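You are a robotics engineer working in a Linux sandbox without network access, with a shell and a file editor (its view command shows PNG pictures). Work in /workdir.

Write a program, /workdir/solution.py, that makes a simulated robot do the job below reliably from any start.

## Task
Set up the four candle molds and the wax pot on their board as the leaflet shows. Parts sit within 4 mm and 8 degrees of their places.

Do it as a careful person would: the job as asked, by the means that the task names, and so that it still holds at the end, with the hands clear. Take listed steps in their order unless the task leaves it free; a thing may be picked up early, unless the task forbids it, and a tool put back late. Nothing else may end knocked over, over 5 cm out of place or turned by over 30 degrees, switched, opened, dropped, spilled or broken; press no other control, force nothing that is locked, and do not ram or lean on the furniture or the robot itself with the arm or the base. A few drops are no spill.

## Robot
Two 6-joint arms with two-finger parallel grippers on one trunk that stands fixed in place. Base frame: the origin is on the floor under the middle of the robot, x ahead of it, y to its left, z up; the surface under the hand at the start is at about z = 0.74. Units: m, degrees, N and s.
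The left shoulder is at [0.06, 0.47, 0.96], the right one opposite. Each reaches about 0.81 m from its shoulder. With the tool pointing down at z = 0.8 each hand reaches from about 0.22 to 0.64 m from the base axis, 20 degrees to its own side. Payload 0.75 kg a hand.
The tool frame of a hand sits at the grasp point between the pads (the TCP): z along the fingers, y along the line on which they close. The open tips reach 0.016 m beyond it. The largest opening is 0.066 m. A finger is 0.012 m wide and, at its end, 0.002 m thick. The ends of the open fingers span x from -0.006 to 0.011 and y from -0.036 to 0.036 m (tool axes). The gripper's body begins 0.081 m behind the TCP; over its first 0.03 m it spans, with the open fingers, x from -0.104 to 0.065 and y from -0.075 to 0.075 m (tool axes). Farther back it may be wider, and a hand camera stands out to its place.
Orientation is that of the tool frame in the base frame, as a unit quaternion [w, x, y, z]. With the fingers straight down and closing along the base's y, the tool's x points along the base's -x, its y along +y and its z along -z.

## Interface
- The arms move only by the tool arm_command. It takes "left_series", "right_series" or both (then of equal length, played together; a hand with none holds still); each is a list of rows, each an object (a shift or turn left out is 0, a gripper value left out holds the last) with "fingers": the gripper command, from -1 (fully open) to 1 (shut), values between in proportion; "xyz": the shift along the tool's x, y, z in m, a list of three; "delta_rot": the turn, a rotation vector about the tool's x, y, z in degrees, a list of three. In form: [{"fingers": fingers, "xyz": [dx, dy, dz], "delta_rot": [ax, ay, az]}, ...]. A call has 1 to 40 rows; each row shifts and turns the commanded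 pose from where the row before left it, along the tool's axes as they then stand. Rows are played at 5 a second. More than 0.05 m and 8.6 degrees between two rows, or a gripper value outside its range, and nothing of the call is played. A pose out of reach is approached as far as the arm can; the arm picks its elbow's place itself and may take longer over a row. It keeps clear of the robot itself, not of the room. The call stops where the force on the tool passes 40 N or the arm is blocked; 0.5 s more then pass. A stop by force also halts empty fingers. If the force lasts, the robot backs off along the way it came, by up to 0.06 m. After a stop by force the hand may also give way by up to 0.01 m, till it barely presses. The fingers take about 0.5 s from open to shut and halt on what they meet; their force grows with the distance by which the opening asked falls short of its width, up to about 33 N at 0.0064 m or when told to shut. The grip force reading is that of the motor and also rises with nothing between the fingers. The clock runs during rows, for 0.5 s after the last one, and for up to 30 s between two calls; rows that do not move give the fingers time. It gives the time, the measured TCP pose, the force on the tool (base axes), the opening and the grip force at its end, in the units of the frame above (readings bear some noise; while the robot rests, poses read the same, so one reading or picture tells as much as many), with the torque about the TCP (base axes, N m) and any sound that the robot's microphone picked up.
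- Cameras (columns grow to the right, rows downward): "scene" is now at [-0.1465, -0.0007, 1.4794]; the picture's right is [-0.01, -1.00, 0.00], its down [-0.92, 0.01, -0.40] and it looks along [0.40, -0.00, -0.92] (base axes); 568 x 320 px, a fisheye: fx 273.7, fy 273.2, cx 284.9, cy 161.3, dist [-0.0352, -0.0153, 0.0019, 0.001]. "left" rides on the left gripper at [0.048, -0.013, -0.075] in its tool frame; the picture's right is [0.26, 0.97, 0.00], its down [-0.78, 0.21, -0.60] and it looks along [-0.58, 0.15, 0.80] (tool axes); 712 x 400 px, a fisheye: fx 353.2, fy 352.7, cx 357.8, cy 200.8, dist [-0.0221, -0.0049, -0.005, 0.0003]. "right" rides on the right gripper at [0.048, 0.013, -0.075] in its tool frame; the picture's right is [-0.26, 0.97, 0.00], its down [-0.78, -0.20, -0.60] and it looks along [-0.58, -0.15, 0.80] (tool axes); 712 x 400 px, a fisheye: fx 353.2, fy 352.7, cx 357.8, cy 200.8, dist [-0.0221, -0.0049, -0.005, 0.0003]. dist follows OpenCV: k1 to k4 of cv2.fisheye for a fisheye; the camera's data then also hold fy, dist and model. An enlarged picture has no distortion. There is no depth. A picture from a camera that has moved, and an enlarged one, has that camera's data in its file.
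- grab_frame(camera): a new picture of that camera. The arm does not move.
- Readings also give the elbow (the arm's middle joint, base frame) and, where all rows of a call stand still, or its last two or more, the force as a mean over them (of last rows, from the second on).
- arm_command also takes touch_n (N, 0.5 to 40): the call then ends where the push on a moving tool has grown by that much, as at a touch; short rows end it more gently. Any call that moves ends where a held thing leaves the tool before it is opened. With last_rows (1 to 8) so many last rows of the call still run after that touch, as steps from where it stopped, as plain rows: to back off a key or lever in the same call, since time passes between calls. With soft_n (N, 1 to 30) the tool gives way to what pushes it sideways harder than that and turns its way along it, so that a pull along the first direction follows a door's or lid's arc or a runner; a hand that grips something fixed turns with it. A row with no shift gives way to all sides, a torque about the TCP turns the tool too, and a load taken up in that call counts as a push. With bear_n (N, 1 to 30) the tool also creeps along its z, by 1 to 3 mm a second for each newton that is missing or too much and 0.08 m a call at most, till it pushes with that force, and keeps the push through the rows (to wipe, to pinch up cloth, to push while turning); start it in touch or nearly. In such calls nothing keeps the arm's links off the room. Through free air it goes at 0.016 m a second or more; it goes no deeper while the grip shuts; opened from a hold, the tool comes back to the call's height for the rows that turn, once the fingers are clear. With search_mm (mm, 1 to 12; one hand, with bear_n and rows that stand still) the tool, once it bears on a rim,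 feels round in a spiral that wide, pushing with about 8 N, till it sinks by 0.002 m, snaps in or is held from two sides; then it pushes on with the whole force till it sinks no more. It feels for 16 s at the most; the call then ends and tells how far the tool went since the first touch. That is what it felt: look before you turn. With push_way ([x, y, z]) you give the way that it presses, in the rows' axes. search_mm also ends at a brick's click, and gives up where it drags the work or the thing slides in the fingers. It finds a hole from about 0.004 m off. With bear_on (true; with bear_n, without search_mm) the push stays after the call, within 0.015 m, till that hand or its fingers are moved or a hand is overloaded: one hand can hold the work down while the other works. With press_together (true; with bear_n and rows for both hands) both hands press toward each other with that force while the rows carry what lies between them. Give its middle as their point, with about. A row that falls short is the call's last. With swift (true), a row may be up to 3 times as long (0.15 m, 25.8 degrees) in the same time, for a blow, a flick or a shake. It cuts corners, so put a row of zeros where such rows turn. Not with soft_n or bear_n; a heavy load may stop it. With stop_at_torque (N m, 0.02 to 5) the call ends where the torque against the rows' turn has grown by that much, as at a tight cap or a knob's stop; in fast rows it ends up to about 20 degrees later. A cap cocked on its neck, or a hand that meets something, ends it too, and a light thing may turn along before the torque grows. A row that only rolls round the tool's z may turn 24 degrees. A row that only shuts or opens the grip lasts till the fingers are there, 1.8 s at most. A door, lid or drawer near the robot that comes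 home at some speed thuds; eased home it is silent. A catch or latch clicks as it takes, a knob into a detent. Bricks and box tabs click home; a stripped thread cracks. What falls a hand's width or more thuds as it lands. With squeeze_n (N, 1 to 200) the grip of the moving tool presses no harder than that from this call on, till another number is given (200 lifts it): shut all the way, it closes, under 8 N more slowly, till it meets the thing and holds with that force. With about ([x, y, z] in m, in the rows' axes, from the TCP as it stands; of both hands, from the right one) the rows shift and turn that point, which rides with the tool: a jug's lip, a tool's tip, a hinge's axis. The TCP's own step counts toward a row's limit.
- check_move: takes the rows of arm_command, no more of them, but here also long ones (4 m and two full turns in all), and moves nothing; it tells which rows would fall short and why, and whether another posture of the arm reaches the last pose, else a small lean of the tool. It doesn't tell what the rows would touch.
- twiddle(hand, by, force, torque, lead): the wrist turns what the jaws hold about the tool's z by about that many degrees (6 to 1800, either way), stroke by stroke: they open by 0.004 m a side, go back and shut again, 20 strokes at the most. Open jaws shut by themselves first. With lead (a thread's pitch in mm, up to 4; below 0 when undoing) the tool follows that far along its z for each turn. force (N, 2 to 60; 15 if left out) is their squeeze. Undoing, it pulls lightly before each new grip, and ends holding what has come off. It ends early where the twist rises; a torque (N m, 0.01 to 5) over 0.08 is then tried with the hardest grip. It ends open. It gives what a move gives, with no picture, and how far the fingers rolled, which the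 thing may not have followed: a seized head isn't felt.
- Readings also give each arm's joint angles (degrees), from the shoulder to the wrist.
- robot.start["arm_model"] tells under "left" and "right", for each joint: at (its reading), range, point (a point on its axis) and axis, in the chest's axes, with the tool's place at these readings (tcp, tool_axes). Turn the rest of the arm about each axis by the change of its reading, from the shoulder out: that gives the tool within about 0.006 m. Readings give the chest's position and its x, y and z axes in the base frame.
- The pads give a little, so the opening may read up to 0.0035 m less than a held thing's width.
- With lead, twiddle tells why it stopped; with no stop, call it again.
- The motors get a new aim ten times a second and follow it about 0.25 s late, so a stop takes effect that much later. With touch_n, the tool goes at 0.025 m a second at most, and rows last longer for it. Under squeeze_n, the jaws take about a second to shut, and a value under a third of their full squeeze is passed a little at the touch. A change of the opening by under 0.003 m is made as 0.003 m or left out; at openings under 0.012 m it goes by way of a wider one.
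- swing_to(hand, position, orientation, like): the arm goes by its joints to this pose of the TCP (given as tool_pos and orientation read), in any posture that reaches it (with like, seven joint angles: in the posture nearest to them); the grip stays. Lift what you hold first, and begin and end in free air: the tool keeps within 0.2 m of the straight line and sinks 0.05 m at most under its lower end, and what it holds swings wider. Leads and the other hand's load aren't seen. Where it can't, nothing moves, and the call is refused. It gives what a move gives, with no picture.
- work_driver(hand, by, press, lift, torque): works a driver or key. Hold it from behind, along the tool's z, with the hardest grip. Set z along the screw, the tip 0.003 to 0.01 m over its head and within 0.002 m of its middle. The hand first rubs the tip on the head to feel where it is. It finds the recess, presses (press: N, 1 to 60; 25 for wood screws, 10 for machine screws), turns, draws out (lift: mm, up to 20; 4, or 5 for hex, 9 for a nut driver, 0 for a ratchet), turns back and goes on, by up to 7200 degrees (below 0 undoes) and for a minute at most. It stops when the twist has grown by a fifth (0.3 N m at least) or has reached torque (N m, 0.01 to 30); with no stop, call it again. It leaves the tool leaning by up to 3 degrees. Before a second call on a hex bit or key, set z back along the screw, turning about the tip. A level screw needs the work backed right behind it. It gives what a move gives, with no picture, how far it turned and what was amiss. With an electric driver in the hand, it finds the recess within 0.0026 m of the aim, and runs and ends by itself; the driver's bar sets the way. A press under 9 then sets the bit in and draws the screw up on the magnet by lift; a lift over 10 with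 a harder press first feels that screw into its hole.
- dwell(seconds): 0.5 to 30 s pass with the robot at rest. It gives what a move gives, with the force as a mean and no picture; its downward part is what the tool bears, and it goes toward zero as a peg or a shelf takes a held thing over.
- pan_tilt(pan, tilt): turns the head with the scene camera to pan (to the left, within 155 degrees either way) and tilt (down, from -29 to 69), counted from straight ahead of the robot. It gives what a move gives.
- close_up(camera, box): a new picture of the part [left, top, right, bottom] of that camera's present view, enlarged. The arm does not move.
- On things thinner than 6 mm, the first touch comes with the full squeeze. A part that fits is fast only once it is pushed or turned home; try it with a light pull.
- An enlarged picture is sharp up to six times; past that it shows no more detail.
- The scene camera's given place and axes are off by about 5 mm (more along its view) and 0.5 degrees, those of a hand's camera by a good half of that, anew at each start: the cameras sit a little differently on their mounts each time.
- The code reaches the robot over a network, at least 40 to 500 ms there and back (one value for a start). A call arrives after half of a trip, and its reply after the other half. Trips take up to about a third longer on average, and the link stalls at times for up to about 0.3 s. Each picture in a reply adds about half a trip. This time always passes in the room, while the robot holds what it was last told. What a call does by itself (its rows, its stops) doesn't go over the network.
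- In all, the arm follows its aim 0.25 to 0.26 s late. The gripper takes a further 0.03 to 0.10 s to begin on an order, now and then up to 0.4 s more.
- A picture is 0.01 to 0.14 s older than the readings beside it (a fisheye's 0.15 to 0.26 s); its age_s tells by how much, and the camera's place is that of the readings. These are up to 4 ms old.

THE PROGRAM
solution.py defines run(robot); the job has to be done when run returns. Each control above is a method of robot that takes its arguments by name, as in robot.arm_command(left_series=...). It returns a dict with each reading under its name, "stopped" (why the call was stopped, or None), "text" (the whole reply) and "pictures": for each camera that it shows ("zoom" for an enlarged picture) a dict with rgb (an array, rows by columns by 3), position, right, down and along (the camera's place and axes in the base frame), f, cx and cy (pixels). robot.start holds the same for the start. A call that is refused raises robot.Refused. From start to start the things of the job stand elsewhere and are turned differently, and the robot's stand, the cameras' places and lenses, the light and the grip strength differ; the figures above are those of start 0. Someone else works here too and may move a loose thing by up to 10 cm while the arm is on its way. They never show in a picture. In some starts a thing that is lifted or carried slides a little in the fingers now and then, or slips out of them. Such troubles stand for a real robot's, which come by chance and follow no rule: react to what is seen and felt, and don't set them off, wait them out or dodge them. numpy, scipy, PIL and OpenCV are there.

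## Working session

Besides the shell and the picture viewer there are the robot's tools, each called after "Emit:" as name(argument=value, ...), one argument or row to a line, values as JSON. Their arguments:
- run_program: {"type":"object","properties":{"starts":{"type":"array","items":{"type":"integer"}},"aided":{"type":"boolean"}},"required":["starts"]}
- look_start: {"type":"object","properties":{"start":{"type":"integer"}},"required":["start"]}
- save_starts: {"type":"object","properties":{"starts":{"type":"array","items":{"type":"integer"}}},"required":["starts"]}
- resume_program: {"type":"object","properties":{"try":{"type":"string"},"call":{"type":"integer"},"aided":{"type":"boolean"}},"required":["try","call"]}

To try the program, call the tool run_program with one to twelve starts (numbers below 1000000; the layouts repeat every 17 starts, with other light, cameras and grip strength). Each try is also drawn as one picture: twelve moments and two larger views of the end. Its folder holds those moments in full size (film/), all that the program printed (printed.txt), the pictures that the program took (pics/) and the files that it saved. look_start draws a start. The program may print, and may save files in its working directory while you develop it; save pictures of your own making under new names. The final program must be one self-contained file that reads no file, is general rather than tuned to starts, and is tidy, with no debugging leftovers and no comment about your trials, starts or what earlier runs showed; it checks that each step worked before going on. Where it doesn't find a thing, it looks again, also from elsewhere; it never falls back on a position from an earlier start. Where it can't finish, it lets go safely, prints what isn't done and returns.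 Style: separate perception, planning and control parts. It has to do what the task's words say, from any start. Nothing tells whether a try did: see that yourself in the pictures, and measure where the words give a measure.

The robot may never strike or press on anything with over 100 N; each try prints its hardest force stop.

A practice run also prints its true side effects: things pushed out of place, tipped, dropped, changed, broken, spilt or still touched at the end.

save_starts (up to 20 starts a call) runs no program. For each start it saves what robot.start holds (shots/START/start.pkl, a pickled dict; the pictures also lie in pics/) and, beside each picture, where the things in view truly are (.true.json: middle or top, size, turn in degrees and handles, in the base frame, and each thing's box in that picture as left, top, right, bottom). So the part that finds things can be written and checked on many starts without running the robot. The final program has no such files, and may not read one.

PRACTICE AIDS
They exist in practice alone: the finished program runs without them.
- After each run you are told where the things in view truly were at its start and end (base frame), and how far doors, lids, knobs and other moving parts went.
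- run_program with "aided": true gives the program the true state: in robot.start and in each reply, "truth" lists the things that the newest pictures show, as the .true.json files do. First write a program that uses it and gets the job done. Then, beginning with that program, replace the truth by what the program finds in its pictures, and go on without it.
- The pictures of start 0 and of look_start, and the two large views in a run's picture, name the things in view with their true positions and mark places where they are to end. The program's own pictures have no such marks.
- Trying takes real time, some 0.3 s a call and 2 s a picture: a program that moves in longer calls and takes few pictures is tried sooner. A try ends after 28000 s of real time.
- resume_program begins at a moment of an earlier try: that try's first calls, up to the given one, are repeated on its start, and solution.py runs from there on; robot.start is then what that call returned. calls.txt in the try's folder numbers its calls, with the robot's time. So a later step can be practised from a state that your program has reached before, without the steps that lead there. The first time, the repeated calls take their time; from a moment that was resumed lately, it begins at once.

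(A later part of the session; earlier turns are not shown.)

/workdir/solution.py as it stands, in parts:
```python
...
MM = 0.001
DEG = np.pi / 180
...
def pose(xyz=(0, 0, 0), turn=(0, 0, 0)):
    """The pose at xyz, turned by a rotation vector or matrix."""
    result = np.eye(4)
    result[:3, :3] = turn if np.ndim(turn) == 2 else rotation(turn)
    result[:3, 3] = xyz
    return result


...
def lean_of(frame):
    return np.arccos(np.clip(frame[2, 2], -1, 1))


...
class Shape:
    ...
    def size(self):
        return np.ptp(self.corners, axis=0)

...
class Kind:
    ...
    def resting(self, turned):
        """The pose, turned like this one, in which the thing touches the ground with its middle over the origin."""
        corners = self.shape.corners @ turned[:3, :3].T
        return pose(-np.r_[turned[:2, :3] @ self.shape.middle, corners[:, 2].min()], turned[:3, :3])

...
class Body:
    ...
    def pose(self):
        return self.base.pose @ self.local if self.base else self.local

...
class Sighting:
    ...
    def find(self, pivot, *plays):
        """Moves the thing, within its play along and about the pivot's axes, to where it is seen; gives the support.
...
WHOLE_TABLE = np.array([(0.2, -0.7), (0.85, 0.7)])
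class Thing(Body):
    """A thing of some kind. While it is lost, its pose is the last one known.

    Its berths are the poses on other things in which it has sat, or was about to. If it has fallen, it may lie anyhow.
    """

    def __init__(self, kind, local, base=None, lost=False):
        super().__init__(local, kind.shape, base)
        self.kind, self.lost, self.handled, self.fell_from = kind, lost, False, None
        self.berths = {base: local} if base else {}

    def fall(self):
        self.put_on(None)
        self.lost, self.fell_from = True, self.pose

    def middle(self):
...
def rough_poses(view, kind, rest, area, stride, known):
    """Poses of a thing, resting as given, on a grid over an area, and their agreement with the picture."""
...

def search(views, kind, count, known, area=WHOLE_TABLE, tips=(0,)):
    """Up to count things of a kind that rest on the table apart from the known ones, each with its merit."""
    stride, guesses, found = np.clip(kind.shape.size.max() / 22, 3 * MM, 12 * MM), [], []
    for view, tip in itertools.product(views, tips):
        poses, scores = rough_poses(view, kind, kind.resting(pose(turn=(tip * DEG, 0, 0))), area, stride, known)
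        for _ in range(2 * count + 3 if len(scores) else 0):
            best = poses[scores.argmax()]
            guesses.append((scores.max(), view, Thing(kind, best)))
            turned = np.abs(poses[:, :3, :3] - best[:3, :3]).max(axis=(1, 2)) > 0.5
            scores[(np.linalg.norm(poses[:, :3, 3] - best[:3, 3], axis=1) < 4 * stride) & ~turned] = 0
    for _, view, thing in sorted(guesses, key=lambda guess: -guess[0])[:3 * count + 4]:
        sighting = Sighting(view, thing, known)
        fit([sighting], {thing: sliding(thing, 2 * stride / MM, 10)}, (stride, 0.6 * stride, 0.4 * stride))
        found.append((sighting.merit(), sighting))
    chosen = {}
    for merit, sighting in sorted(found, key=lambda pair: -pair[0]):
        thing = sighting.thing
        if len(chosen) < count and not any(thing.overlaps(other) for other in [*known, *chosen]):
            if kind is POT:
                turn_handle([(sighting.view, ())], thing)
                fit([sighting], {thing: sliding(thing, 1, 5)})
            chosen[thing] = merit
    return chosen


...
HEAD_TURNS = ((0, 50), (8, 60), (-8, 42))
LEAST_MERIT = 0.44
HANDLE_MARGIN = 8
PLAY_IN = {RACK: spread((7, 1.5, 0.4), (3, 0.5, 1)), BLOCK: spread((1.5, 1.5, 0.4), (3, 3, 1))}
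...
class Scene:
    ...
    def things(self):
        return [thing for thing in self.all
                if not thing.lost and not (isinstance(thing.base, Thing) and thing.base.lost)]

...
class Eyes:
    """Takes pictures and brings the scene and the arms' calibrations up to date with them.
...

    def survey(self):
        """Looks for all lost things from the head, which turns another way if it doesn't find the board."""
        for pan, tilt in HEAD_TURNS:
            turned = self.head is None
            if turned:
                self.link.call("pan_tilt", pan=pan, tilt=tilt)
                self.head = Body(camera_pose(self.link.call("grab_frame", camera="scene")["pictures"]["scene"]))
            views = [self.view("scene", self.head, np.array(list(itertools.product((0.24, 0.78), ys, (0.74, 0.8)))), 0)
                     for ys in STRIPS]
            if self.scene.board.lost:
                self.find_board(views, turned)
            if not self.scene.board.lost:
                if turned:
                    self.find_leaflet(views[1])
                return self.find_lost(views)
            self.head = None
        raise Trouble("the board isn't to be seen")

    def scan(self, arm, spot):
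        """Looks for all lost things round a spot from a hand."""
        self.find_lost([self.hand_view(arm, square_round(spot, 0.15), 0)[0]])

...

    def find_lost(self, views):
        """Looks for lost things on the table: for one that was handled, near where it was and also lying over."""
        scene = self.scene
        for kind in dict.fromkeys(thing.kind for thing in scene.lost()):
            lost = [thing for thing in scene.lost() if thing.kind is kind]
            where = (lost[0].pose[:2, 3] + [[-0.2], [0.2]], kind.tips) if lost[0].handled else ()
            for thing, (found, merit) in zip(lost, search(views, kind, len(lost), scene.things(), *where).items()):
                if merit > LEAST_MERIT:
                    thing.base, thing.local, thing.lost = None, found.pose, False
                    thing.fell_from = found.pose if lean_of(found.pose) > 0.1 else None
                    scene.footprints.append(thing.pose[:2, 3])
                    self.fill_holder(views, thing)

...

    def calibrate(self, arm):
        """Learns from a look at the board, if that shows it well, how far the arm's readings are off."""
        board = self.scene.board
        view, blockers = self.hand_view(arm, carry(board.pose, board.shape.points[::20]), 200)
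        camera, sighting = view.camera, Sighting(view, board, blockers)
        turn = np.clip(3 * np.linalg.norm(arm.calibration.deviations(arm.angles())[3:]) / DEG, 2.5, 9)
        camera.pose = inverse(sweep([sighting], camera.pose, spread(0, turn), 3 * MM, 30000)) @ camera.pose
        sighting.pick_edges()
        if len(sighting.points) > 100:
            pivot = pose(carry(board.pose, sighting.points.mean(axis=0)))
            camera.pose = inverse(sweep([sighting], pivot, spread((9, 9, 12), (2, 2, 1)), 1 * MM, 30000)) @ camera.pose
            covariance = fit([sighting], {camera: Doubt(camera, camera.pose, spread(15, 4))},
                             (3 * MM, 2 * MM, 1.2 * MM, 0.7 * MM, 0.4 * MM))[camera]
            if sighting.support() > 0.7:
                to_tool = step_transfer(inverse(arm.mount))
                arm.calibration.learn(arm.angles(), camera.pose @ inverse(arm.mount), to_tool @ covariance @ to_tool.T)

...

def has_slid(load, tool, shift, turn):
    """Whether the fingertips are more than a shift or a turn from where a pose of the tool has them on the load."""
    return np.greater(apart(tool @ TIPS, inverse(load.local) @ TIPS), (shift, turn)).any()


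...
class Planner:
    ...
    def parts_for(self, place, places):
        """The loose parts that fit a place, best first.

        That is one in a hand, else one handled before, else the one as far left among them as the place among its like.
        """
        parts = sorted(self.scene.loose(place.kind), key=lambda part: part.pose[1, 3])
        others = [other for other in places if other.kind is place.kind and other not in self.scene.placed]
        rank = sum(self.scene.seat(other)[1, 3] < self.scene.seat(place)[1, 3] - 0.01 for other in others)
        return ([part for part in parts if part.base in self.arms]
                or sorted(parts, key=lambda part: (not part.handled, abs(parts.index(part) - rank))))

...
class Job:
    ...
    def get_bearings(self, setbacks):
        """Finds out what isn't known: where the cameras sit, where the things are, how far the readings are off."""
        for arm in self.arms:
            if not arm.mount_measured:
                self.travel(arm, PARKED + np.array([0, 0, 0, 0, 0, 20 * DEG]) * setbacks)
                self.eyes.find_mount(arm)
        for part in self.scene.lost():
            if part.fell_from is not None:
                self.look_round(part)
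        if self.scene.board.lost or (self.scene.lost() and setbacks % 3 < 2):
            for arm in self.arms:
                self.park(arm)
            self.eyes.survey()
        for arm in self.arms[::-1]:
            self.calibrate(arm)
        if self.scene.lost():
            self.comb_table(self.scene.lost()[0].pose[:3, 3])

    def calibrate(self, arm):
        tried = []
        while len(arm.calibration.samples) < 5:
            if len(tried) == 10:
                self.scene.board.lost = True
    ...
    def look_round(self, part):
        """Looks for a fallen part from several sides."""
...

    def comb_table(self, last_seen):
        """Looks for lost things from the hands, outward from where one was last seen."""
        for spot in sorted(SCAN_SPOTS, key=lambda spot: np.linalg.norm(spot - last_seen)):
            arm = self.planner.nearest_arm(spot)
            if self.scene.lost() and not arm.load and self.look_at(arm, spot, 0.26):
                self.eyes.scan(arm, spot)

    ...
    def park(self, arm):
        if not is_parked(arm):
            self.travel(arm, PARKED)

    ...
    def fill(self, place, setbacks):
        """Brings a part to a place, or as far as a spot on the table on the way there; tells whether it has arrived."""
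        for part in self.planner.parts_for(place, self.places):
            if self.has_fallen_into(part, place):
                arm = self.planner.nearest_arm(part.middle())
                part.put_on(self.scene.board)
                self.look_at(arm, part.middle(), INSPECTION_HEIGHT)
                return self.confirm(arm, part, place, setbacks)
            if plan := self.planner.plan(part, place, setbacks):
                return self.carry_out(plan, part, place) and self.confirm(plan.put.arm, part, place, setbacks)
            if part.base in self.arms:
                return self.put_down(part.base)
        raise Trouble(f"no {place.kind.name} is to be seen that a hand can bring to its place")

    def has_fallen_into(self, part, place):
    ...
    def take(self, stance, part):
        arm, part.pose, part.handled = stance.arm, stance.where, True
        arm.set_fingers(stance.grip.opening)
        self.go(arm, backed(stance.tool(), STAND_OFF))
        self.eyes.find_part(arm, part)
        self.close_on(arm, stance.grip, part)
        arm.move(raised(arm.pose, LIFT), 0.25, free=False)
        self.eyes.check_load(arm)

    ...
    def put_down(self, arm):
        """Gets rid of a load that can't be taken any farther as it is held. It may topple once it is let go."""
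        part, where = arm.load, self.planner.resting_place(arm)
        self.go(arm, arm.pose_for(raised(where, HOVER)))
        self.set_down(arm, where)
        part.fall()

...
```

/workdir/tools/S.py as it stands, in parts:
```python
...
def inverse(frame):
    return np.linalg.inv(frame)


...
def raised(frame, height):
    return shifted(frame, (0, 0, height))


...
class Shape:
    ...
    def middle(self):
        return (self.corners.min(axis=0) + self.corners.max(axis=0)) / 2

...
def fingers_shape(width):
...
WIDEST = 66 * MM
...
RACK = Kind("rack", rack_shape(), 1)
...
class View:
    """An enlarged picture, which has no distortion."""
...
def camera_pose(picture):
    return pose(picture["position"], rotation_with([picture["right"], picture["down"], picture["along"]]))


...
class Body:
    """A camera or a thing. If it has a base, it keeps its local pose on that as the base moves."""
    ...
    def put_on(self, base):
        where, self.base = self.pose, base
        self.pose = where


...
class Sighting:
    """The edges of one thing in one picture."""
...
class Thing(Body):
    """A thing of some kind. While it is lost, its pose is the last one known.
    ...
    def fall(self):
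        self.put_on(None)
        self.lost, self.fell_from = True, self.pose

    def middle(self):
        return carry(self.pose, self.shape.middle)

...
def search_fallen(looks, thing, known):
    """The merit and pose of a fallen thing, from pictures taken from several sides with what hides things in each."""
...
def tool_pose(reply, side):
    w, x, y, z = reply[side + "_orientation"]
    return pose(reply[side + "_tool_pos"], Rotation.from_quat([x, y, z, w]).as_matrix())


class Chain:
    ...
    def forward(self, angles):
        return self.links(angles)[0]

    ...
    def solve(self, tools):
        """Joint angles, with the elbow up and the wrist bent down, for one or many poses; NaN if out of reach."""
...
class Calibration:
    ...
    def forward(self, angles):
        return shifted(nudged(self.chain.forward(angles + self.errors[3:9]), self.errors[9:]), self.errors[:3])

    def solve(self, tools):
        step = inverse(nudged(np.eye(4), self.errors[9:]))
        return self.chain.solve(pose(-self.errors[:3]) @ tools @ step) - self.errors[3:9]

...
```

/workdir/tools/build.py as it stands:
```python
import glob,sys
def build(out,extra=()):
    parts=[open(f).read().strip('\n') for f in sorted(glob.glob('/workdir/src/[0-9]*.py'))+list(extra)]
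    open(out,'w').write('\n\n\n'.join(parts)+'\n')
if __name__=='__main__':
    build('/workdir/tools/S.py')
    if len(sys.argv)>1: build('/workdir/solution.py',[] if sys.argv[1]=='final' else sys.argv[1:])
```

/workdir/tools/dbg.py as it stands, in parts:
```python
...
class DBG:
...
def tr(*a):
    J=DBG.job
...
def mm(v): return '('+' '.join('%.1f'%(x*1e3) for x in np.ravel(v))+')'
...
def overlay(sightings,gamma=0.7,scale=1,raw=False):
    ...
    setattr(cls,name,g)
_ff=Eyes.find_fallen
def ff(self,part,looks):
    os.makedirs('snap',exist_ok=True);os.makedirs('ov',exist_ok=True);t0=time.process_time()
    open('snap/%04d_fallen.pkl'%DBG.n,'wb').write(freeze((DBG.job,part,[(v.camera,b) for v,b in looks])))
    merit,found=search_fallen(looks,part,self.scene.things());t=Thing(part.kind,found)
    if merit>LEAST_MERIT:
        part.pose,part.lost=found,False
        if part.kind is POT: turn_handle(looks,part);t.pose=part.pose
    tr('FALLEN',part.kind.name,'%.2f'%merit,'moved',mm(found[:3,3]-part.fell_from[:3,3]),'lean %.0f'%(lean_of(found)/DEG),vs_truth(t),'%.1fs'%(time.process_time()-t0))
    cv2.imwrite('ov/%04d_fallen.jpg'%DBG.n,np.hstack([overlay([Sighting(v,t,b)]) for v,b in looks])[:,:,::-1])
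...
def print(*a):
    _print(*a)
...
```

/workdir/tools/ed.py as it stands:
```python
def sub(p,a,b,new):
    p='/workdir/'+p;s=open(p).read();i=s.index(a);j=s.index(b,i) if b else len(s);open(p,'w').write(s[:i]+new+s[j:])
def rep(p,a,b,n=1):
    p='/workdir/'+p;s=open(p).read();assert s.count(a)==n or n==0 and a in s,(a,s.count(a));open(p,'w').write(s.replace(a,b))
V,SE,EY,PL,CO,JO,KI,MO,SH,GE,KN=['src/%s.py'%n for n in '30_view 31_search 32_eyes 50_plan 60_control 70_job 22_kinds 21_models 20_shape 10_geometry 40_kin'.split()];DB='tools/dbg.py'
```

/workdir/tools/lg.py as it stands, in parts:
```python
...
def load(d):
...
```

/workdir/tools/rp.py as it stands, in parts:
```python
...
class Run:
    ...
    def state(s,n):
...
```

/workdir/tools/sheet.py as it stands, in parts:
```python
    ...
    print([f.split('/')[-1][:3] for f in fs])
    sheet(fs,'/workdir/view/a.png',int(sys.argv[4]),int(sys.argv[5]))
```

```bash
cd /workdir/tools; python3 - <<'E'
from ed import *
rep(SE,'''    Its berths are the poses on other things in which it has sat, or was about to. If it has fallen, it may lie anyhow.
    """''','''    Its berths are the poses on other things in which it has sat, or was about to. If it has fallen, it may lie anyhow.
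    Where it was last handled is kept apart from its pose, which may come from a mistaken find.
    """''')
rep(SE,"self.kind, self.lost, self.handled, self.fell_from = kind, lost, False, None","self.kind, self.lost, self.handled_at, self.fell_from = kind, lost, None, None")
rep(SE,"        self.lost, self.fell_from = True, self.pose\n","        self.lost, self.handled_at, self.fell_from = True, self.pose, self.pose\n")
sub(SE,'def search(views, kind','        for _ in range(2 * count','''def search(views, kind, count, known, handled_at=None):
    """Up to count things of a kind that rest on the table apart from the known ones, each with its merit.

    They may lie over only near where one was handled.
    """
    stride, guesses, found = np.clip(kind.shape.size.max() / 22, 3 * MM, 12 * MM), [], []
    for view, tip in itertools.product(views, (0,) if handled_at is None else kind.tips):
        area = handled_at[:2, 3] + [[-0.2], [0.2]] if tip else WHOLE_TABLE
        poses, scores = rough_poses(view, kind, kind.resting(pose(turn=(tip * DEG, 0, 0))), area, stride, known)
''')
rep(EY,"LEAST_MERIT = 0.44\n","LEAST_MERIT, SURE_MERIT = 0.44, 0.56\n")
rep(EY,"    def survey(self):","    def survey(self, least_merit):")
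rep(EY,"return self.find_lost(views)","return self.find_lost(views, least_merit)")
rep(EY,"def scan(self, arm, spot):","def scan(self, arm, spot, least_merit):")
rep(EY,"0.15), 0)[0]])","0.15), 0)[0]], least_merit)")
sub(EY,"    def find_lost(self, views):","                    thing.base, thing.local",'''    def find_lost(self, views, least_merit):
        """Looks for lost things on the table."""
        scene = self.scene
        for kind in dict.fromkeys(thing.kind for thing in scene.lost()):
            lost = sorted((thing for thing in scene.lost() if thing.kind is kind), key=is_untouched)
            finds = search(views, kind, len(lost), scene.things(), lost[0].handled_at)
            for thing, (found, merit) in zip(lost, finds.items()):
                if merit > least_merit:
''')
rep(EY,"def has_slid(load",'''def is_untouched(thing):
    return thing.handled_at is None


def has_slid(load''')
rep(PL,"(not part.handled, abs","(is_untouched(part), abs")
rep(JO,"arm, part.pose, part.handled = stance.arm, stance.where, True","arm, part.pose, part.handled_at = stance.arm, stance.where, stance.where")
sub(JO,"        for part in self.scene.lost():\n            if part.fell_from","    def calibrate(self, arm):",'''        for part in self.scene.lost():
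            if setbacks % 3 == 0 and not is_untouched(part):
                part.fell_from = part.handled_at
            if part.fell_from is not None:
                self.look_round(part)
        least_merit = SURE_MERIT if setbacks % 3 else LEAST_MERIT
        if self.scene.board.lost or (self.scene.lost() and setbacks % 4 < 3):
            for arm in self.arms:
                self.park(arm)
            self.eyes.survey(least_merit)
        for arm in self.arms[::-1]:
            self.calibrate(arm)
        if self.scene.lost():
            self.comb_table(self.scene.lost()[0].pose[:3, 3], least_merit)

''')
rep(JO,"def comb_table(self, last_seen):","def comb_table(self, last_seen, least_merit):")
rep(JO,"self.eyes.scan(arm, spot)","self.eyes.scan(arm, spot, least_merit)")
rep(JO,'''                return self.put_down(part.base)
''','''                return self.put_down(part.base)
            part.lost = not part.base
''')
# log merits
rep(DB,"_ff=Eyes.find_fallen",'''_search=search
def search(views,kind,*a):
    r=_search(views,kind,*a)
    if DBG.out: tr('   merits',kind.name,[('%.2f'%m,mm(t.pose[:2,3]),int(lean_of(t.pose)/DEG)) for t,m in r.items()])
    return r
_ff=Eyes.find_fallen''')
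E
python3 build.py dbg.py; python3 -c "import ast;ast.parse(open('/workdir/solution.py').read())"
```

```text
(no output)
```

Emit:
run_program(
  starts=[204,210],
  aided=true,
)

```text
start 204: the program ran to its end; ended at 1398 s after 573 calls; force stops 0; side effects: none; picture: runs/048_start204/film.png
truly, at the start (base frame, m): mold board middle [0.508, 0.045, 0.757], turned -84.0 degrees; floor seal middle [0.369, 0.117, 0.748], turned -171.0 degrees; side panel middle [0.502, 0.432, 0.794], turned 2.0 degrees; side panel middle [0.503, 0.39, 0.794], turned 2.0 degrees; side panel middle [0.504, 0.348, 0.794], turned 2.0 degrees; side panel middle [0.506, 0.306, 0.794], turned 2.0 degrees; clamp collar middle [0.291, 0.22, 0.752], turned -100.0 degrees; long bridge middle [0.449, 0.535, 0.749], turned -179.0 degrees; long wick pin middle [0.291, 0.44, 0.801], turned -110.0 degrees; votive mold middle [0.384, -0.288, 0.765], turned 55.0 degrees; short wick pin middle [0.364, -0.109, 0.78], turned -2.0 degrees; wick bar middle [0.318, -0.229, 0.749], turned -96.0 degrees; votive mold middle [0.528, -0.323, 0.765], turned -150.0 degrees; short wick pin middle [0.289, -0.152, 0.78], turned -134.0 degrees; wick bar middle [0.425, -0.409, 0.749], turned -49.0 degrees; votive mold middle [0.489, -0.219, 0.765], turned 165.0 degrees
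truly, at the end (base frame, m): mold board middle [0.508, 0.045, 0.757], turned -84.0 degrees; floor seal middle [0.493, 0.195, 0.776], turned -174.0 degrees; side panel middle [0.466, 0.192, 0.798], turned -84.0 degrees; side panel middle [0.491, 0.221, 0.798], turned 6.0 degrees; side panel middle [0.521, 0.197, 0.798], turned -85.0 degrees; side panel middle [0.496, 0.167, 0.798], turned 6.0 degrees; clamp collar middle [0.494, 0.195, 0.85], turned 5.0 degrees; long bridge middle [0.494, 0.195, 0.857], turned 95.0 degrees; long wick pin middle [0.495, 0.195, 0.831], turned -66.0 degrees; votive mold middle [0.508, 0.039, 0.773], turned 174.0 degrees; short wick pin middle [0.508, 0.038, 0.792], turned 3.0 degrees; wick bar middle [0.507, 0.039, 0.803], turned 6.0 degrees; votive mold middle [0.515, -0.029, 0.773], turned -40.0 degrees; short wick pin middle [0.514, -0.029, 0.792], turned -51.0 degrees; wick bar middle [0.514, -0.03, 0.803], turned -174.0 degrees; votive mold middle [0.501, 0.105, 0.773], turned -70.0 degrees
Placed a floor seal.
Placed a wide panel.
Placed a wide panel.
Placed a narrow panel.
Placed a narrow panel.
Setback: the collar isn't where it was.
Placed a collar.
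Placed a bridge.
Placed a long wick pin.
Placed a votive mold.
Placed a votive mold.
Placed a votive mold.
Placed a short wick pin.
Placed a short wick pin.
Placed a short wick pin.
Placed a wick bar.
Placed a wick bar.
Placed a wick bar.
Placed a wax pot.
All parts are in place.
placed 18 calls 573 t 1397.5 cpu 117

start 210: the program ran to its end; ended at 1562 s after 660 calls; force stops 0; side effects: none; picture: runs/048_start210/film.png
truly, at the start (base frame, m): mold board middle [0.54, 0.1, 0.757], turned -90.0 degrees; floor seal middle [0.378, 0.125, 0.748], turned -76.0 degrees; side panel middle [0.597, 0.51, 0.794], turned 3.0 degrees; side panel middle [0.599, 0.468, 0.794], turned 3.0 degrees; side panel middle [0.601, 0.426, 0.794], turned 3.0 degrees; side panel middle [0.604, 0.384, 0.794], turned 3.0 degrees; clamp collar middle [0.389, 0.431, 0.752], turned 90.0 degrees; long bridge middle [0.403, 0.585, 0.749], turned 25.0 degrees; long wick pin middle [0.479, 0.396, 0.801], turned -101.0 degrees; votive mold middle [0.653, -0.299, 0.765], turned 163.0 degrees; short wick pin middle [0.414, -0.064, 0.78], turned -65.0 degrees; wick bar middle [0.504, -0.174, 0.749], turned 46.0 degrees; votive mold middle [0.366, -0.195, 0.765], turned 169.0 degrees; short wick pin middle [0.653, 0.108, 0.78], turned 6.0 degrees; wick bar middle [0.592, -0.245, 0.749], turned -109.0 degrees; votive mold middle [0.518, -0.402, 0.765], turned -89.0 degrees
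truly, at the end (base frame, m): mold board middle [0.54, 0.1, 0.757], turned -90.0 degrees; floor seal middle [0.54, 0.25, 0.776], turned -90.0 degrees; side panel middle [0.513, 0.25, 0.798], turned -90.0 degrees; side panel middle [0.54, 0.277, 0.798], turned 0.0 degrees; side panel middle [0.568, 0.25, 0.798], turned -90.0 degrees; side panel middle [0.54, 0.223, 0.798], turned 0.0 degrees; clamp collar middle [0.54, 0.25, 0.85], turned 90.0 degrees; long bridge middle [0.54, 0.25, 0.857], turned -90.0 degrees; long wick pin middle [0.54, 0.25, 0.831], turned -105.0 degrees; votive mold middle [0.54, 0.094, 0.773], turned -156.0 degrees; short wick pin middle [0.541, 0.027, 0.792], turned -51.0 degrees; wick bar middle [0.54, 0.161, 0.803], turned 180.0 degrees; votive mold middle [0.539, 0.162, 0.773], turned 40.0 degrees; short wick pin middle [0.541, 0.093, 0.792], turned 36.0 degrees; wick bar middle [0.54, 0.026, 0.803], turned -180.0 degrees; votive mold middle [0.54, 0.027, 0.773], turned -135.0 degrees
Placed a floor seal.
Placed a wide panel.
Placed a wide panel.
Placed a narrow panel.
Placed a narrow panel.
Placed a collar.
Placed a bridge.
Placed a long wick pin.
Placed a votive mold.
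Placed a votive mold.
Placed a votive mold.
Placed a short wick pin.
Placed a short wick pin.
Placed a short wick pin.
Placed a wick bar.
Placed a wick bar.
Placed a wick bar.
Placed a wax pot.
All parts are in place.
placed 18 calls 660 t 1562.2 cpu 138
```

```bash
cd /workdir; cat runs/047_start204/pics/203_zoom.json; echo; cat src/40_kin.py src/60_control.py; ls runs/048_start204/snap | head -60 | tr '\n' ' '
```

```text
{"position": [0.429, 0.4627, 0.9918], "right": [0.4419, 0.8965, 0.0327], "down": [0.7233, -0.3775, 0.5782], "along": [0.5306, -0.2318, -0.8152], "f": 545.9, "cx": 458.1, "cy": 424.8, "age_s": 0.201}
# ======================================================================================================================
# Kinematics
# ======================================================================================================================


def tool_pose(reply, side):
    w, x, y, z = reply[side + "_orientation"]
    return pose(reply[side + "_tool_pos"], Rotation.from_quat([x, y, z, w]).as_matrix())


class Chain:
    """The joints of one arm. Angles are in radians and leave out the joint that is locked."""

    def __init__(self, start, side):
        model = start["arm_model"][side]
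        chest = pose(start["chest position"], rotation_with(start["chest axes"]))
        self.moving = [i for i, (low, high) in enumerate(model["range"]) if high > low]
        self.rest = np.array(model["at"])[self.moving] * DEG
        self.low, self.high = np.array(model["range"])[self.moving].T * DEG
        self.points = carry(chest, np.array(model["point"])[self.moving])
        self.axes = unit(np.array(model["axis"])[self.moving] @ chest[:3, :3].T)
        self.tool = chest @ pose(model["tcp"], rotation_with(model["tool_axes"]))
        self.measure_links()

    def links(self, angles):
        """The tool's pose, and the joints' points and axes, at these angles."""
        frame, points, axes = np.eye(4), np.empty((6, 3)), np.empty((6, 3))
        for i, (point, axis, change) in enumerate(zip(self.points, self.axes, angles - self.rest)):
            points[i], axes[i] = frame[:3, :3] @ point + frame[:3, 3], frame[:3, :3] @ axis
            turn = rotation(axis * change)
            frame = frame @ pose(point - turn @ point, turn)
        return frame @ self.tool, points, axes

    def forward(self, angles):
        return self.links(angles)[0]

    def jacobian(self, angles):
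        """The tool's pose, and how it shifts and turns in the base's axes with each joint."""
        tool, points, axes = self.links(angles)
        return tool, np.hstack([np.cross(axes, tool[:3, 3] - points), axes]).T

    def measure_links(self):
        """Finds the measures that the closed-form inverse needs, from the posture with a level forearm."""
        tool, points, axes = self.links(np.array([0, 0, 90, 0, 90, 0]) * DEG)
        self.shoulder, self.upper_arm = points[1], (points[2] - points[1])[[0, 2]]
        self.forearm, self.hand = np.linalg.norm(points[4] - points[2]), np.linalg.norm(tool[:3, 3] - points[4])
        self.signs = np.sign(axes[np.arange(6), [2, 1, 1, 0, 1, 2]]) * (1, 1, 1, 1, 1, -1)

    def solve(self, tools):
        """Joint angles, with the elbow up and the wrist bent down, for one or many poses; NaN if out of reach."""
        wrist = tools[..., :3, 3] - self.hand * tools[..., :3, 2] - self.shoulder
        out, up = np.hypot(wrist[..., 0], wrist[..., 1]), wrist[..., 2]
        span, upper = np.hypot(out, up), np.linalg.norm(self.upper_arm)
        opening = (upper ** 2 + span ** 2 - self.forearm ** 2) / (2 * upper * span)
        rise = np.arctan2(up, out) + np.arccos(np.where(np.abs(opening) < 1, opening, np.nan))
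        pan = np.arctan2(wrist[..., 1], wrist[..., 0])
        lift = np.arctan2(self.upper_arm[1], self.upper_arm[0]) - rise
        pitch = np.arctan2(upper * np.sin(rise) - up, out - upper * np.cos(rise))
        along = np.stack([np.cos(pan) * np.cos(pitch), np.sin(pan) * np.cos(pitch), -np.sin(pitch)], axis=-1)
        side = np.stack([-np.sin(pan), np.cos(pan), 0 * pan], axis=-1)
        seen = np.stack([along, side, np.cross(along, side)], axis=-2) @ tools[..., :3, :3]
        roll = np.arctan2(seen[..., 1, 2], -seen[..., 2, 2])
        bend = np.arccos(np.clip(seen[..., 0, 2], -1, 1))
        spin = np.arctan2(seen[..., 0, 1], -seen[..., 0, 0])
        return np.stack([pan, lift, pitch - lift + np.pi / 2, roll, bend, spin], axis=-1) * self.signs

    def weight_torques(self, angles):
        """The torque of the arm's own weight about each joint."""
        tool, points, axes = self.links(angles)
        ends = np.vstack([points[1:], tool[:3, 3]])
        centres = ends[:-1] + np.array([0.75, 0.5, 0.5, 0.4, 0.0])[:, None] * np.diff(ends, axis=0)
        centres[-1] = carry(tool, (-0.005, 0, -0.115))
        forces = np.outer((0.8, 0.32, 0.41, 0.12, 0.6), (0, 0, -9.81))
        return np.array([axes[i] @ np.cross(centres - points[i], forces)[max(0, i - 1):].sum(axis=0) for i in range(6)])


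class Calibration:
    """Where a hand truly is at given joint readings, as learned from pictures.

    The readings are taken to be off by a shift of the base, an offset of each joint and a small step of the tool.
    """
    DEVIATIONS = np.r_[[8 * MM] * 3, [2 * DEG] * 6, spread(0.7, 0.3)]
    UNEXPLAINED = np.diag(spread(0.5, 0.12) ** 2)

    def __init__(self, chain):
        self.chain, self.errors, self.samples = chain, np.zeros(15), []
        self.covariance = np.diag(self.DEVIATIONS ** 2)

    def forward(self, angles):
        return shifted(nudged(self.chain.forward(angles + self.errors[3:9]), self.errors[9:]), self.errors[:3])

    def solve(self, tools):
        step = inverse(nudged(np.eye(4), self.errors[9:]))
        return self.chain.solve(pose(-self.errors[:3]) @ tools @ step) - self.errors[3:9]

    def slopes(self, angles):
        """How the tool steps with each of the errors."""
        tool, jacobian = self.chain.jacobian(angles + self.errors[3:9])
        into_tool = np.kron(np.eye(2), tool[:3, :3].T)
        return np.c_[into_tool[:, :3], into_tool @ jacobian, np.eye(6)]

    def deviations(self, angles):
        """How far the tool may be from where it is reckoned to be."""
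        slopes = self.slopes(angles)
        return np.sqrt(np.diag(slopes @ self.covariance @ slopes.T + self.UNEXPLAINED))

    def learn(self, angles, seen, covariance):
        """Takes in that the tool was seen at a pose while its joints read these angles."""
        self.samples.append((angles, seen, np.linalg.inv(covariance + self.UNEXPLAINED)))
        for _ in range(3):
            known, pull = np.diag(self.DEVIATIONS ** -2.0), -self.errors * self.DEVIATIONS ** -2.0
            for angles, seen, weight in self.samples:
                slopes = self.slopes(angles)
                known = known + slopes.T @ weight @ slopes
                pull = pull + slopes.T @ weight @ step_between(self.forward(angles), seen)
            self.covariance = np.linalg.inv(known)
            self.errors = self.errors + self.covariance @ pull
# ======================================================================================================================
# Control
# ======================================================================================================================


class Link:
    """The robot, with its newest readings."""

    def __init__(self, robot):
        self.robot, self.readings = robot, dict(robot.start)

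    def call(self, name, **arguments):
        try:
            reply = getattr(self.robot, name)(**arguments)
        except self.robot.Refused as refusal:
            raise Trouble(f"{name} was refused: {refusal}") from refusal
        self.readings.update(reply)
        return reply


class Arm:
    """Moves a soft arm to given joint readings by aiming past its sag and friction, and works its fingers."""
    SOFTNESS = np.array([0.13, 0.155, 0.135, 0.6, 0.5, 0.5]) * DEG      # per newton metre
    FRICTION = np.array([0.12, 0.1, 0.1, 0.13, 0.18, 0.2]) * DEG
    LOADED_FRICTION = np.array([0, 0.1, 0.085, 0.1, 0.1, 0]) * DEG      # per newton metre
    SLIGHTEST = np.array([0.015, 0.02, 0.03, 0.05, 0.05, 0.1]) * DEG

    def __init__(self, link, side):
        self.link, self.side, self.chain = link, side, Chain(link.readings, side)
        self.mount = inverse(tool_pose(link.readings, side)) @ camera_pose(link.readings["pictures"][side])
        self.calibration, self.aim, self.trim, self.opening = Calibration(self.chain), None, np.zeros(6), WIDEST
        self.mount_measured, self.mishaps = False, []
        self.load = self.grip = self.first_hold = None

    def angles(self):
        return self.chain.solve(tool_pose(self.link.readings, self.side))

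    def width(self):
        return max(0.0, self.link.readings[self.side + "_width"])

    def stretch_to(self, points):
        return np.linalg.norm(points[..., :2] - self.chain.shoulder[:2], axis=-1)

    def outward_and_sideways(self):
        x, y = unit(self.pose[:2, 3] - self.chain.shoulder[:2])
        return np.array([(x, y, 0), (-y, x, 0)])

    def upward_force(self):
        return self.link.readings[self.side + "_wrist_force"][2]

    @property
    def pose(self):
        """Where the tool truly is."""
        return self.calibration.forward(self.angles())

    def skin(self):
        return carry(self.pose, hand_shape(round(max(self.width(), self.opening) + 10 * MM, 3)).skin)

    def pose_for(self, where):
        """The tool's pose that brings its load to this one."""
        return where @ inverse(self.load.local)

    def aim_for(self, angles, heading):
        """The pose to command so that the joints come to these angles, each moving up, down or not at all."""
        torques = self.chain.weight_torques(angles)
        lead = heading * (self.FRICTION + self.LOADED_FRICTION * np.abs(torques))
        return self.chain.forward(angles - self.SOFTNESS * torques + lead + self.trim)

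    def command(self, rows):
        aim, self.aim = self.aim, None
        for first in range(0, len(rows), 40):
            reply = self.link.call("arm_command", **{self.side + "_series": rows[first:first + 40]})
            if reply["stopped"]:
                raise Trouble(reply["stopped"])
            if "out of reach" in reply["text"]:
                raise Trouble(f"the {self.side} arm fell short")
        self.aim = aim

    def take_aim(self):
        """Sets the commanded pose, which no reading tells, to a known one where the arm is."""
        aim = self.aim_for(self.angles(), np.zeros(6))
        position, (x, y, z, w) = aim[:3, 3].round(3), Rotation.from_matrix(aim[:3, :3]).as_quat().round(3).tolist()
        try:
            self.link.call("swing_to", hand=self.side, position=position.tolist(), orientation=[w, x, y, z],
                           like=self.link.readings[self.side + "_joint angles"])
            self.aim = pose(position, Rotation.from_quat([x, y, z, w]).as_matrix())
        except Trouble:
            self.aim = tool_pose(self.link.readings, self.side)

    def play(self, aims):
        """Commands the poses one after another, in steps that are rounded as the robot takes them."""
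        if self.aim is None:
            self.take_aim()
        rows = []
        for aim in aims:
            for left in range(int(max(np.divide(apart(self.aim, aim), (0.049, 8.5 * DEG)))) + 1, 0, -1):
                step = step_between(self.aim, aim) / left
                shift, turn = step[:3].round(4), (step[3:] / DEG).round(2)
                rows.append({"xyz": shift.tolist(), "delta_rot": turn.tolist()})
                self.aim = nudged(self.aim, np.r_[shift, turn * DEG])
        self.command(rows)

    def eased(self, knots, pace):
        """Joint angles for the rows of a move through the knots that starts and ends gently."""
        tools = [self.chain.forward(angles) for angles in knots]
        steps = [max(*np.divide(apart(*pair), (0.034, 7 * DEG)), 1e-6) for pair in zip(tools, tools[1:])]
        lengths = np.cumsum([0] + steps)
        times = np.linspace(0, 1, int(1.5 * lengths[-1] / pace) + 2)[1:]
        ways = times ** 2 * (3 - 2 * times) * lengths[-1]
        return np.transpose([np.interp(ways, lengths, joint) for joint in knots.T])

    def follow(self, sections, pace=1.0, free=True):
        """Moves through sections of joint angles and comes to rest, which takes a stretched arm longer.

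        In free air it learns from how far each joint ends off.
        """
        path = [self.angles()]
        for section in sections:
            if len(section):
                path.extend(self.eased(np.vstack([path[-1], section]), pace))
        headings, reached = np.zeros((len(path), 6)), path[0]
        for i, angles in enumerate(path[1:], 1):
            moves = np.abs(angles - reached) > self.SLIGHTEST
            headings[i] = np.where(moves, np.sign(angles - reached), headings[i - 1])
            reached = np.where(moves, angles, reached)
        aims = [self.aim_for(angles, heading) for angles, heading in zip(path[1:], headings[1:])]
        stretched = path[-1][2] < 45 * DEG
        self.play(aims + aims[-1:] * 2 + [self.aim_for(path[-1], np.zeros(6))] * (4 if stretched else 1))
        if free:
            short = np.clip(path[-1] - self.angles(), -0.4 * DEG, 0.4 * DEG)
            self.trim = np.clip(self.trim + 0.1 * short, -0.5 * DEG, 0.5 * DEG)

    def move(self, tool, pace=0.5, free=True):
        """Moves the tool on a straight line."""
        start = self.pose
        step = step_between(start, tool)
        shares = np.linspace(0, 1, int(np.linalg.norm(step[:3]) / 0.01) + 2)[1:]
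        path = np.array([self.calibration.solve(nudged(start, step * share)) for share in shares])
        if not (np.isfinite(path).all() and (path > self.chain.low).all() and (path < self.chain.high).all()):
            raise Trouble(f"the {self.side} arm doesn't reach there")
        self.follow([path], pace, free)

    def miss(self, tool, point):
        """How far the hand is from a pose, mainly by the level distance at a point of the tool's frame."""
        now = self.pose
        return np.linalg.norm(np.r_[(carry(now, point) - carry(tool, point)) * (1, 1, 0.4), 0.02 * apart(now, tool)[1]])

    def settle(self, tool, point, tolerance, free=True):
        """Repeats the move to a pose till the hand is near enough, asking a little less each time."""
        for attempt in range(10):
            if self.miss(tool, point) > tolerance + attempt * 0.1 * MM:
                self.move(tool, free=free)

    def set_fingers(self, opening):
        if opening != self.opening:
            self.opening = opening
            self.command([{"fingers": max(-1.0, 1 - 2 * opening / WIDEST)}])
0003_find_mount.pkl 0006_find_mount.pkl 0007_survey.pkl 0013_calibrate.pkl 0016_calibrate.pkl 0019_calibrate.pkl 0021_calibrate.pkl 0024_calibrate.pkl 0027_calibrate.pkl 0030_calibrate.pkl 0032_calibrate.pkl 0034_calibrate.pkl 0036_calibrate.pkl 0036_fill.pkl 0039_find_part.pkl 0044_check_load.pkl 0046_watch.pkl 0049_watch.pkl 0055_fill.pkl 0055_find_seated.pkl 0058_find_part.pkl 0067_check_load.pkl 0070_watch.pkl 0072_watch.pkl 0075_watch.pkl 0085_fill.pkl 0085_find_seated.pkl 0087_find_part.pkl 0097_check_load.pkl 0100_watch.pkl 0102_watch.pkl 0105_watch.pkl 0112_fill.pkl 0112_find_seated.pkl 0114_find_part.pkl 0123_check_load.pkl 0125_watch.pkl 0127_watch.pkl 0135_watch.pkl 0141_watch.pkl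 0152_fill.pkl 0152_find_seated.pkl 0154_find_part.pkl 0160_check_load.pkl 0162_watch.pkl 0164_watch.pkl 0175_watch.pkl 0180_watch.pkl 0190_fill.pkl 0190_find_seated.pkl 0193_find_part.pkl 0197_survey.pkl 0199_fill.pkl 0201_find_part.pkl 0207_check_load.pkl 0210_watch.pkl 0212_watch.pkl 0217_fill.pkl 0217_find_seated.pkl 0220_find_part.pkl 
```

```bash
cd /workdir/tools; export OMP_NUM_THREADS=1 OPENBLAS_NUM_THREADS=1; cat > rq.py <<'E'
# state from a debug run + pictures from a final run of the same start
from rp import *
from builtins import print
class Mix:
    def __init__(s,dbg,n,fin):
        s.R=Run(dbg);s.J,_,s.a,_=s.R.state(n);s.d='/workdir/runs/'+fin;s.nom={}
        for name,a,e in s.R.log:
            if name=='close_up' and a['camera']!='scene':
                s.nom[a['camera']]=inverse(tool_pose(e,a['camera']))@camera_pose(e['pictures']['zoom'])
    def pic(s,k):
        p=json.load(open(s.d+'/pics/%03d_zoom.json'%k));p['rgb']=cv2.imread(s.d+'/pics/%03d_zoom.png'%k)[:,:,::-1].copy();return p
    def look(s,k,side,width=WIDEST):
        p=s.pic(k);arm=[a for a in s.J.arms if a.side==side][0]
        q=arm.chain.solve(camera_pose(p)@inverse(s.nom[side]))
        camera=Body(arm.calibration.forward(q)@arm.mount)
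        fingers=Body(inverse(arm.mount),fingers_shape(round(width,3)),camera)
        return View(p,camera,s.J.eyes.lenses[side].gains),[*s.J.scene.things(),fingers]
    def head(s,ks): return [View(s.pic(k),s.J.eyes.head,s.J.eyes.lenses['scene'].gains) for k in ks]
E
cat > t80.py <<'E'
from rq import *
import time
M=Mix('048_start204',154,'047_start204');J=M.J;part=M.a[1];print(part.kind.name,part.pose[:3,3])
part.put_on(None);part.pose=raised(part.pose,0.02);part.fall()
looks=[M.look(k,'left') for k in (203,205,207)]
allr=[]
def mx(a,**k):
    if isinstance(a,list) and a and isinstance(a[0],tuple) and 'key' in k: allr.extend(a)
    return max(a,**k)
SD.max=lambda *a,**k: mx(a[0],**k) if len(a)==1 else max(*a,**k)
t=time.time();merit,found=search_fallen(looks,part,J.scene.things());print(merit,time.time()-t)
for m,p in allr[-20:]: print('%.2f'%m,mm(Thing(part.kind,p).middle()),'lean %.0f'%(lean_of(p)/DEG),p[:3,1].round(2))
th=Thing(part.kind,found)
cv2.imwrite('/workdir/view/a.png',cv2.resize(np.hstack([overlay([Sighting(v,t,b) for t in [th]+[x for x in J.scene.things() if x.kind is RACK]]) for v,b in looks])[:,:,::-1],None,fx=0.8,fy=0.8))
if sys.argv[1:]:
    SD.search(M.head([210,211,212]),part.kind,1,J.scene.things(),part.handled_at)
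    SD.search([M.look(214,'left')[0]],part.kind,1,J.scene.things(),part.handled_at)
E
python3 t80.py 1
```

```text
Traceback (most recent call last):
  File "/workdir/tools/t80.py", line 3, in <module>
    M=Mix('048_start204',154,'047_start204');J=M.J;part=M.a[1];print(part.kind.name,part.pose[:3,3])
  File "/workdir/tools/rq.py", line 9, in __init__
    s.nom[a['camera']]=inverse(tool_pose(e,a['camera']))@camera_pose(e['pictures']['zoom'])
                               ~~~~~~~~~^^^^^^^^^^^^^^^
  File "/workdir/tools/SD.py", line 1365, in tool_pose
    w, x, y, z = reply[side + "_orientation"]
                 ~~~~~^^^^^^^^^^^^^^^^^^^^^^^
KeyError: 'left_orientation'
```

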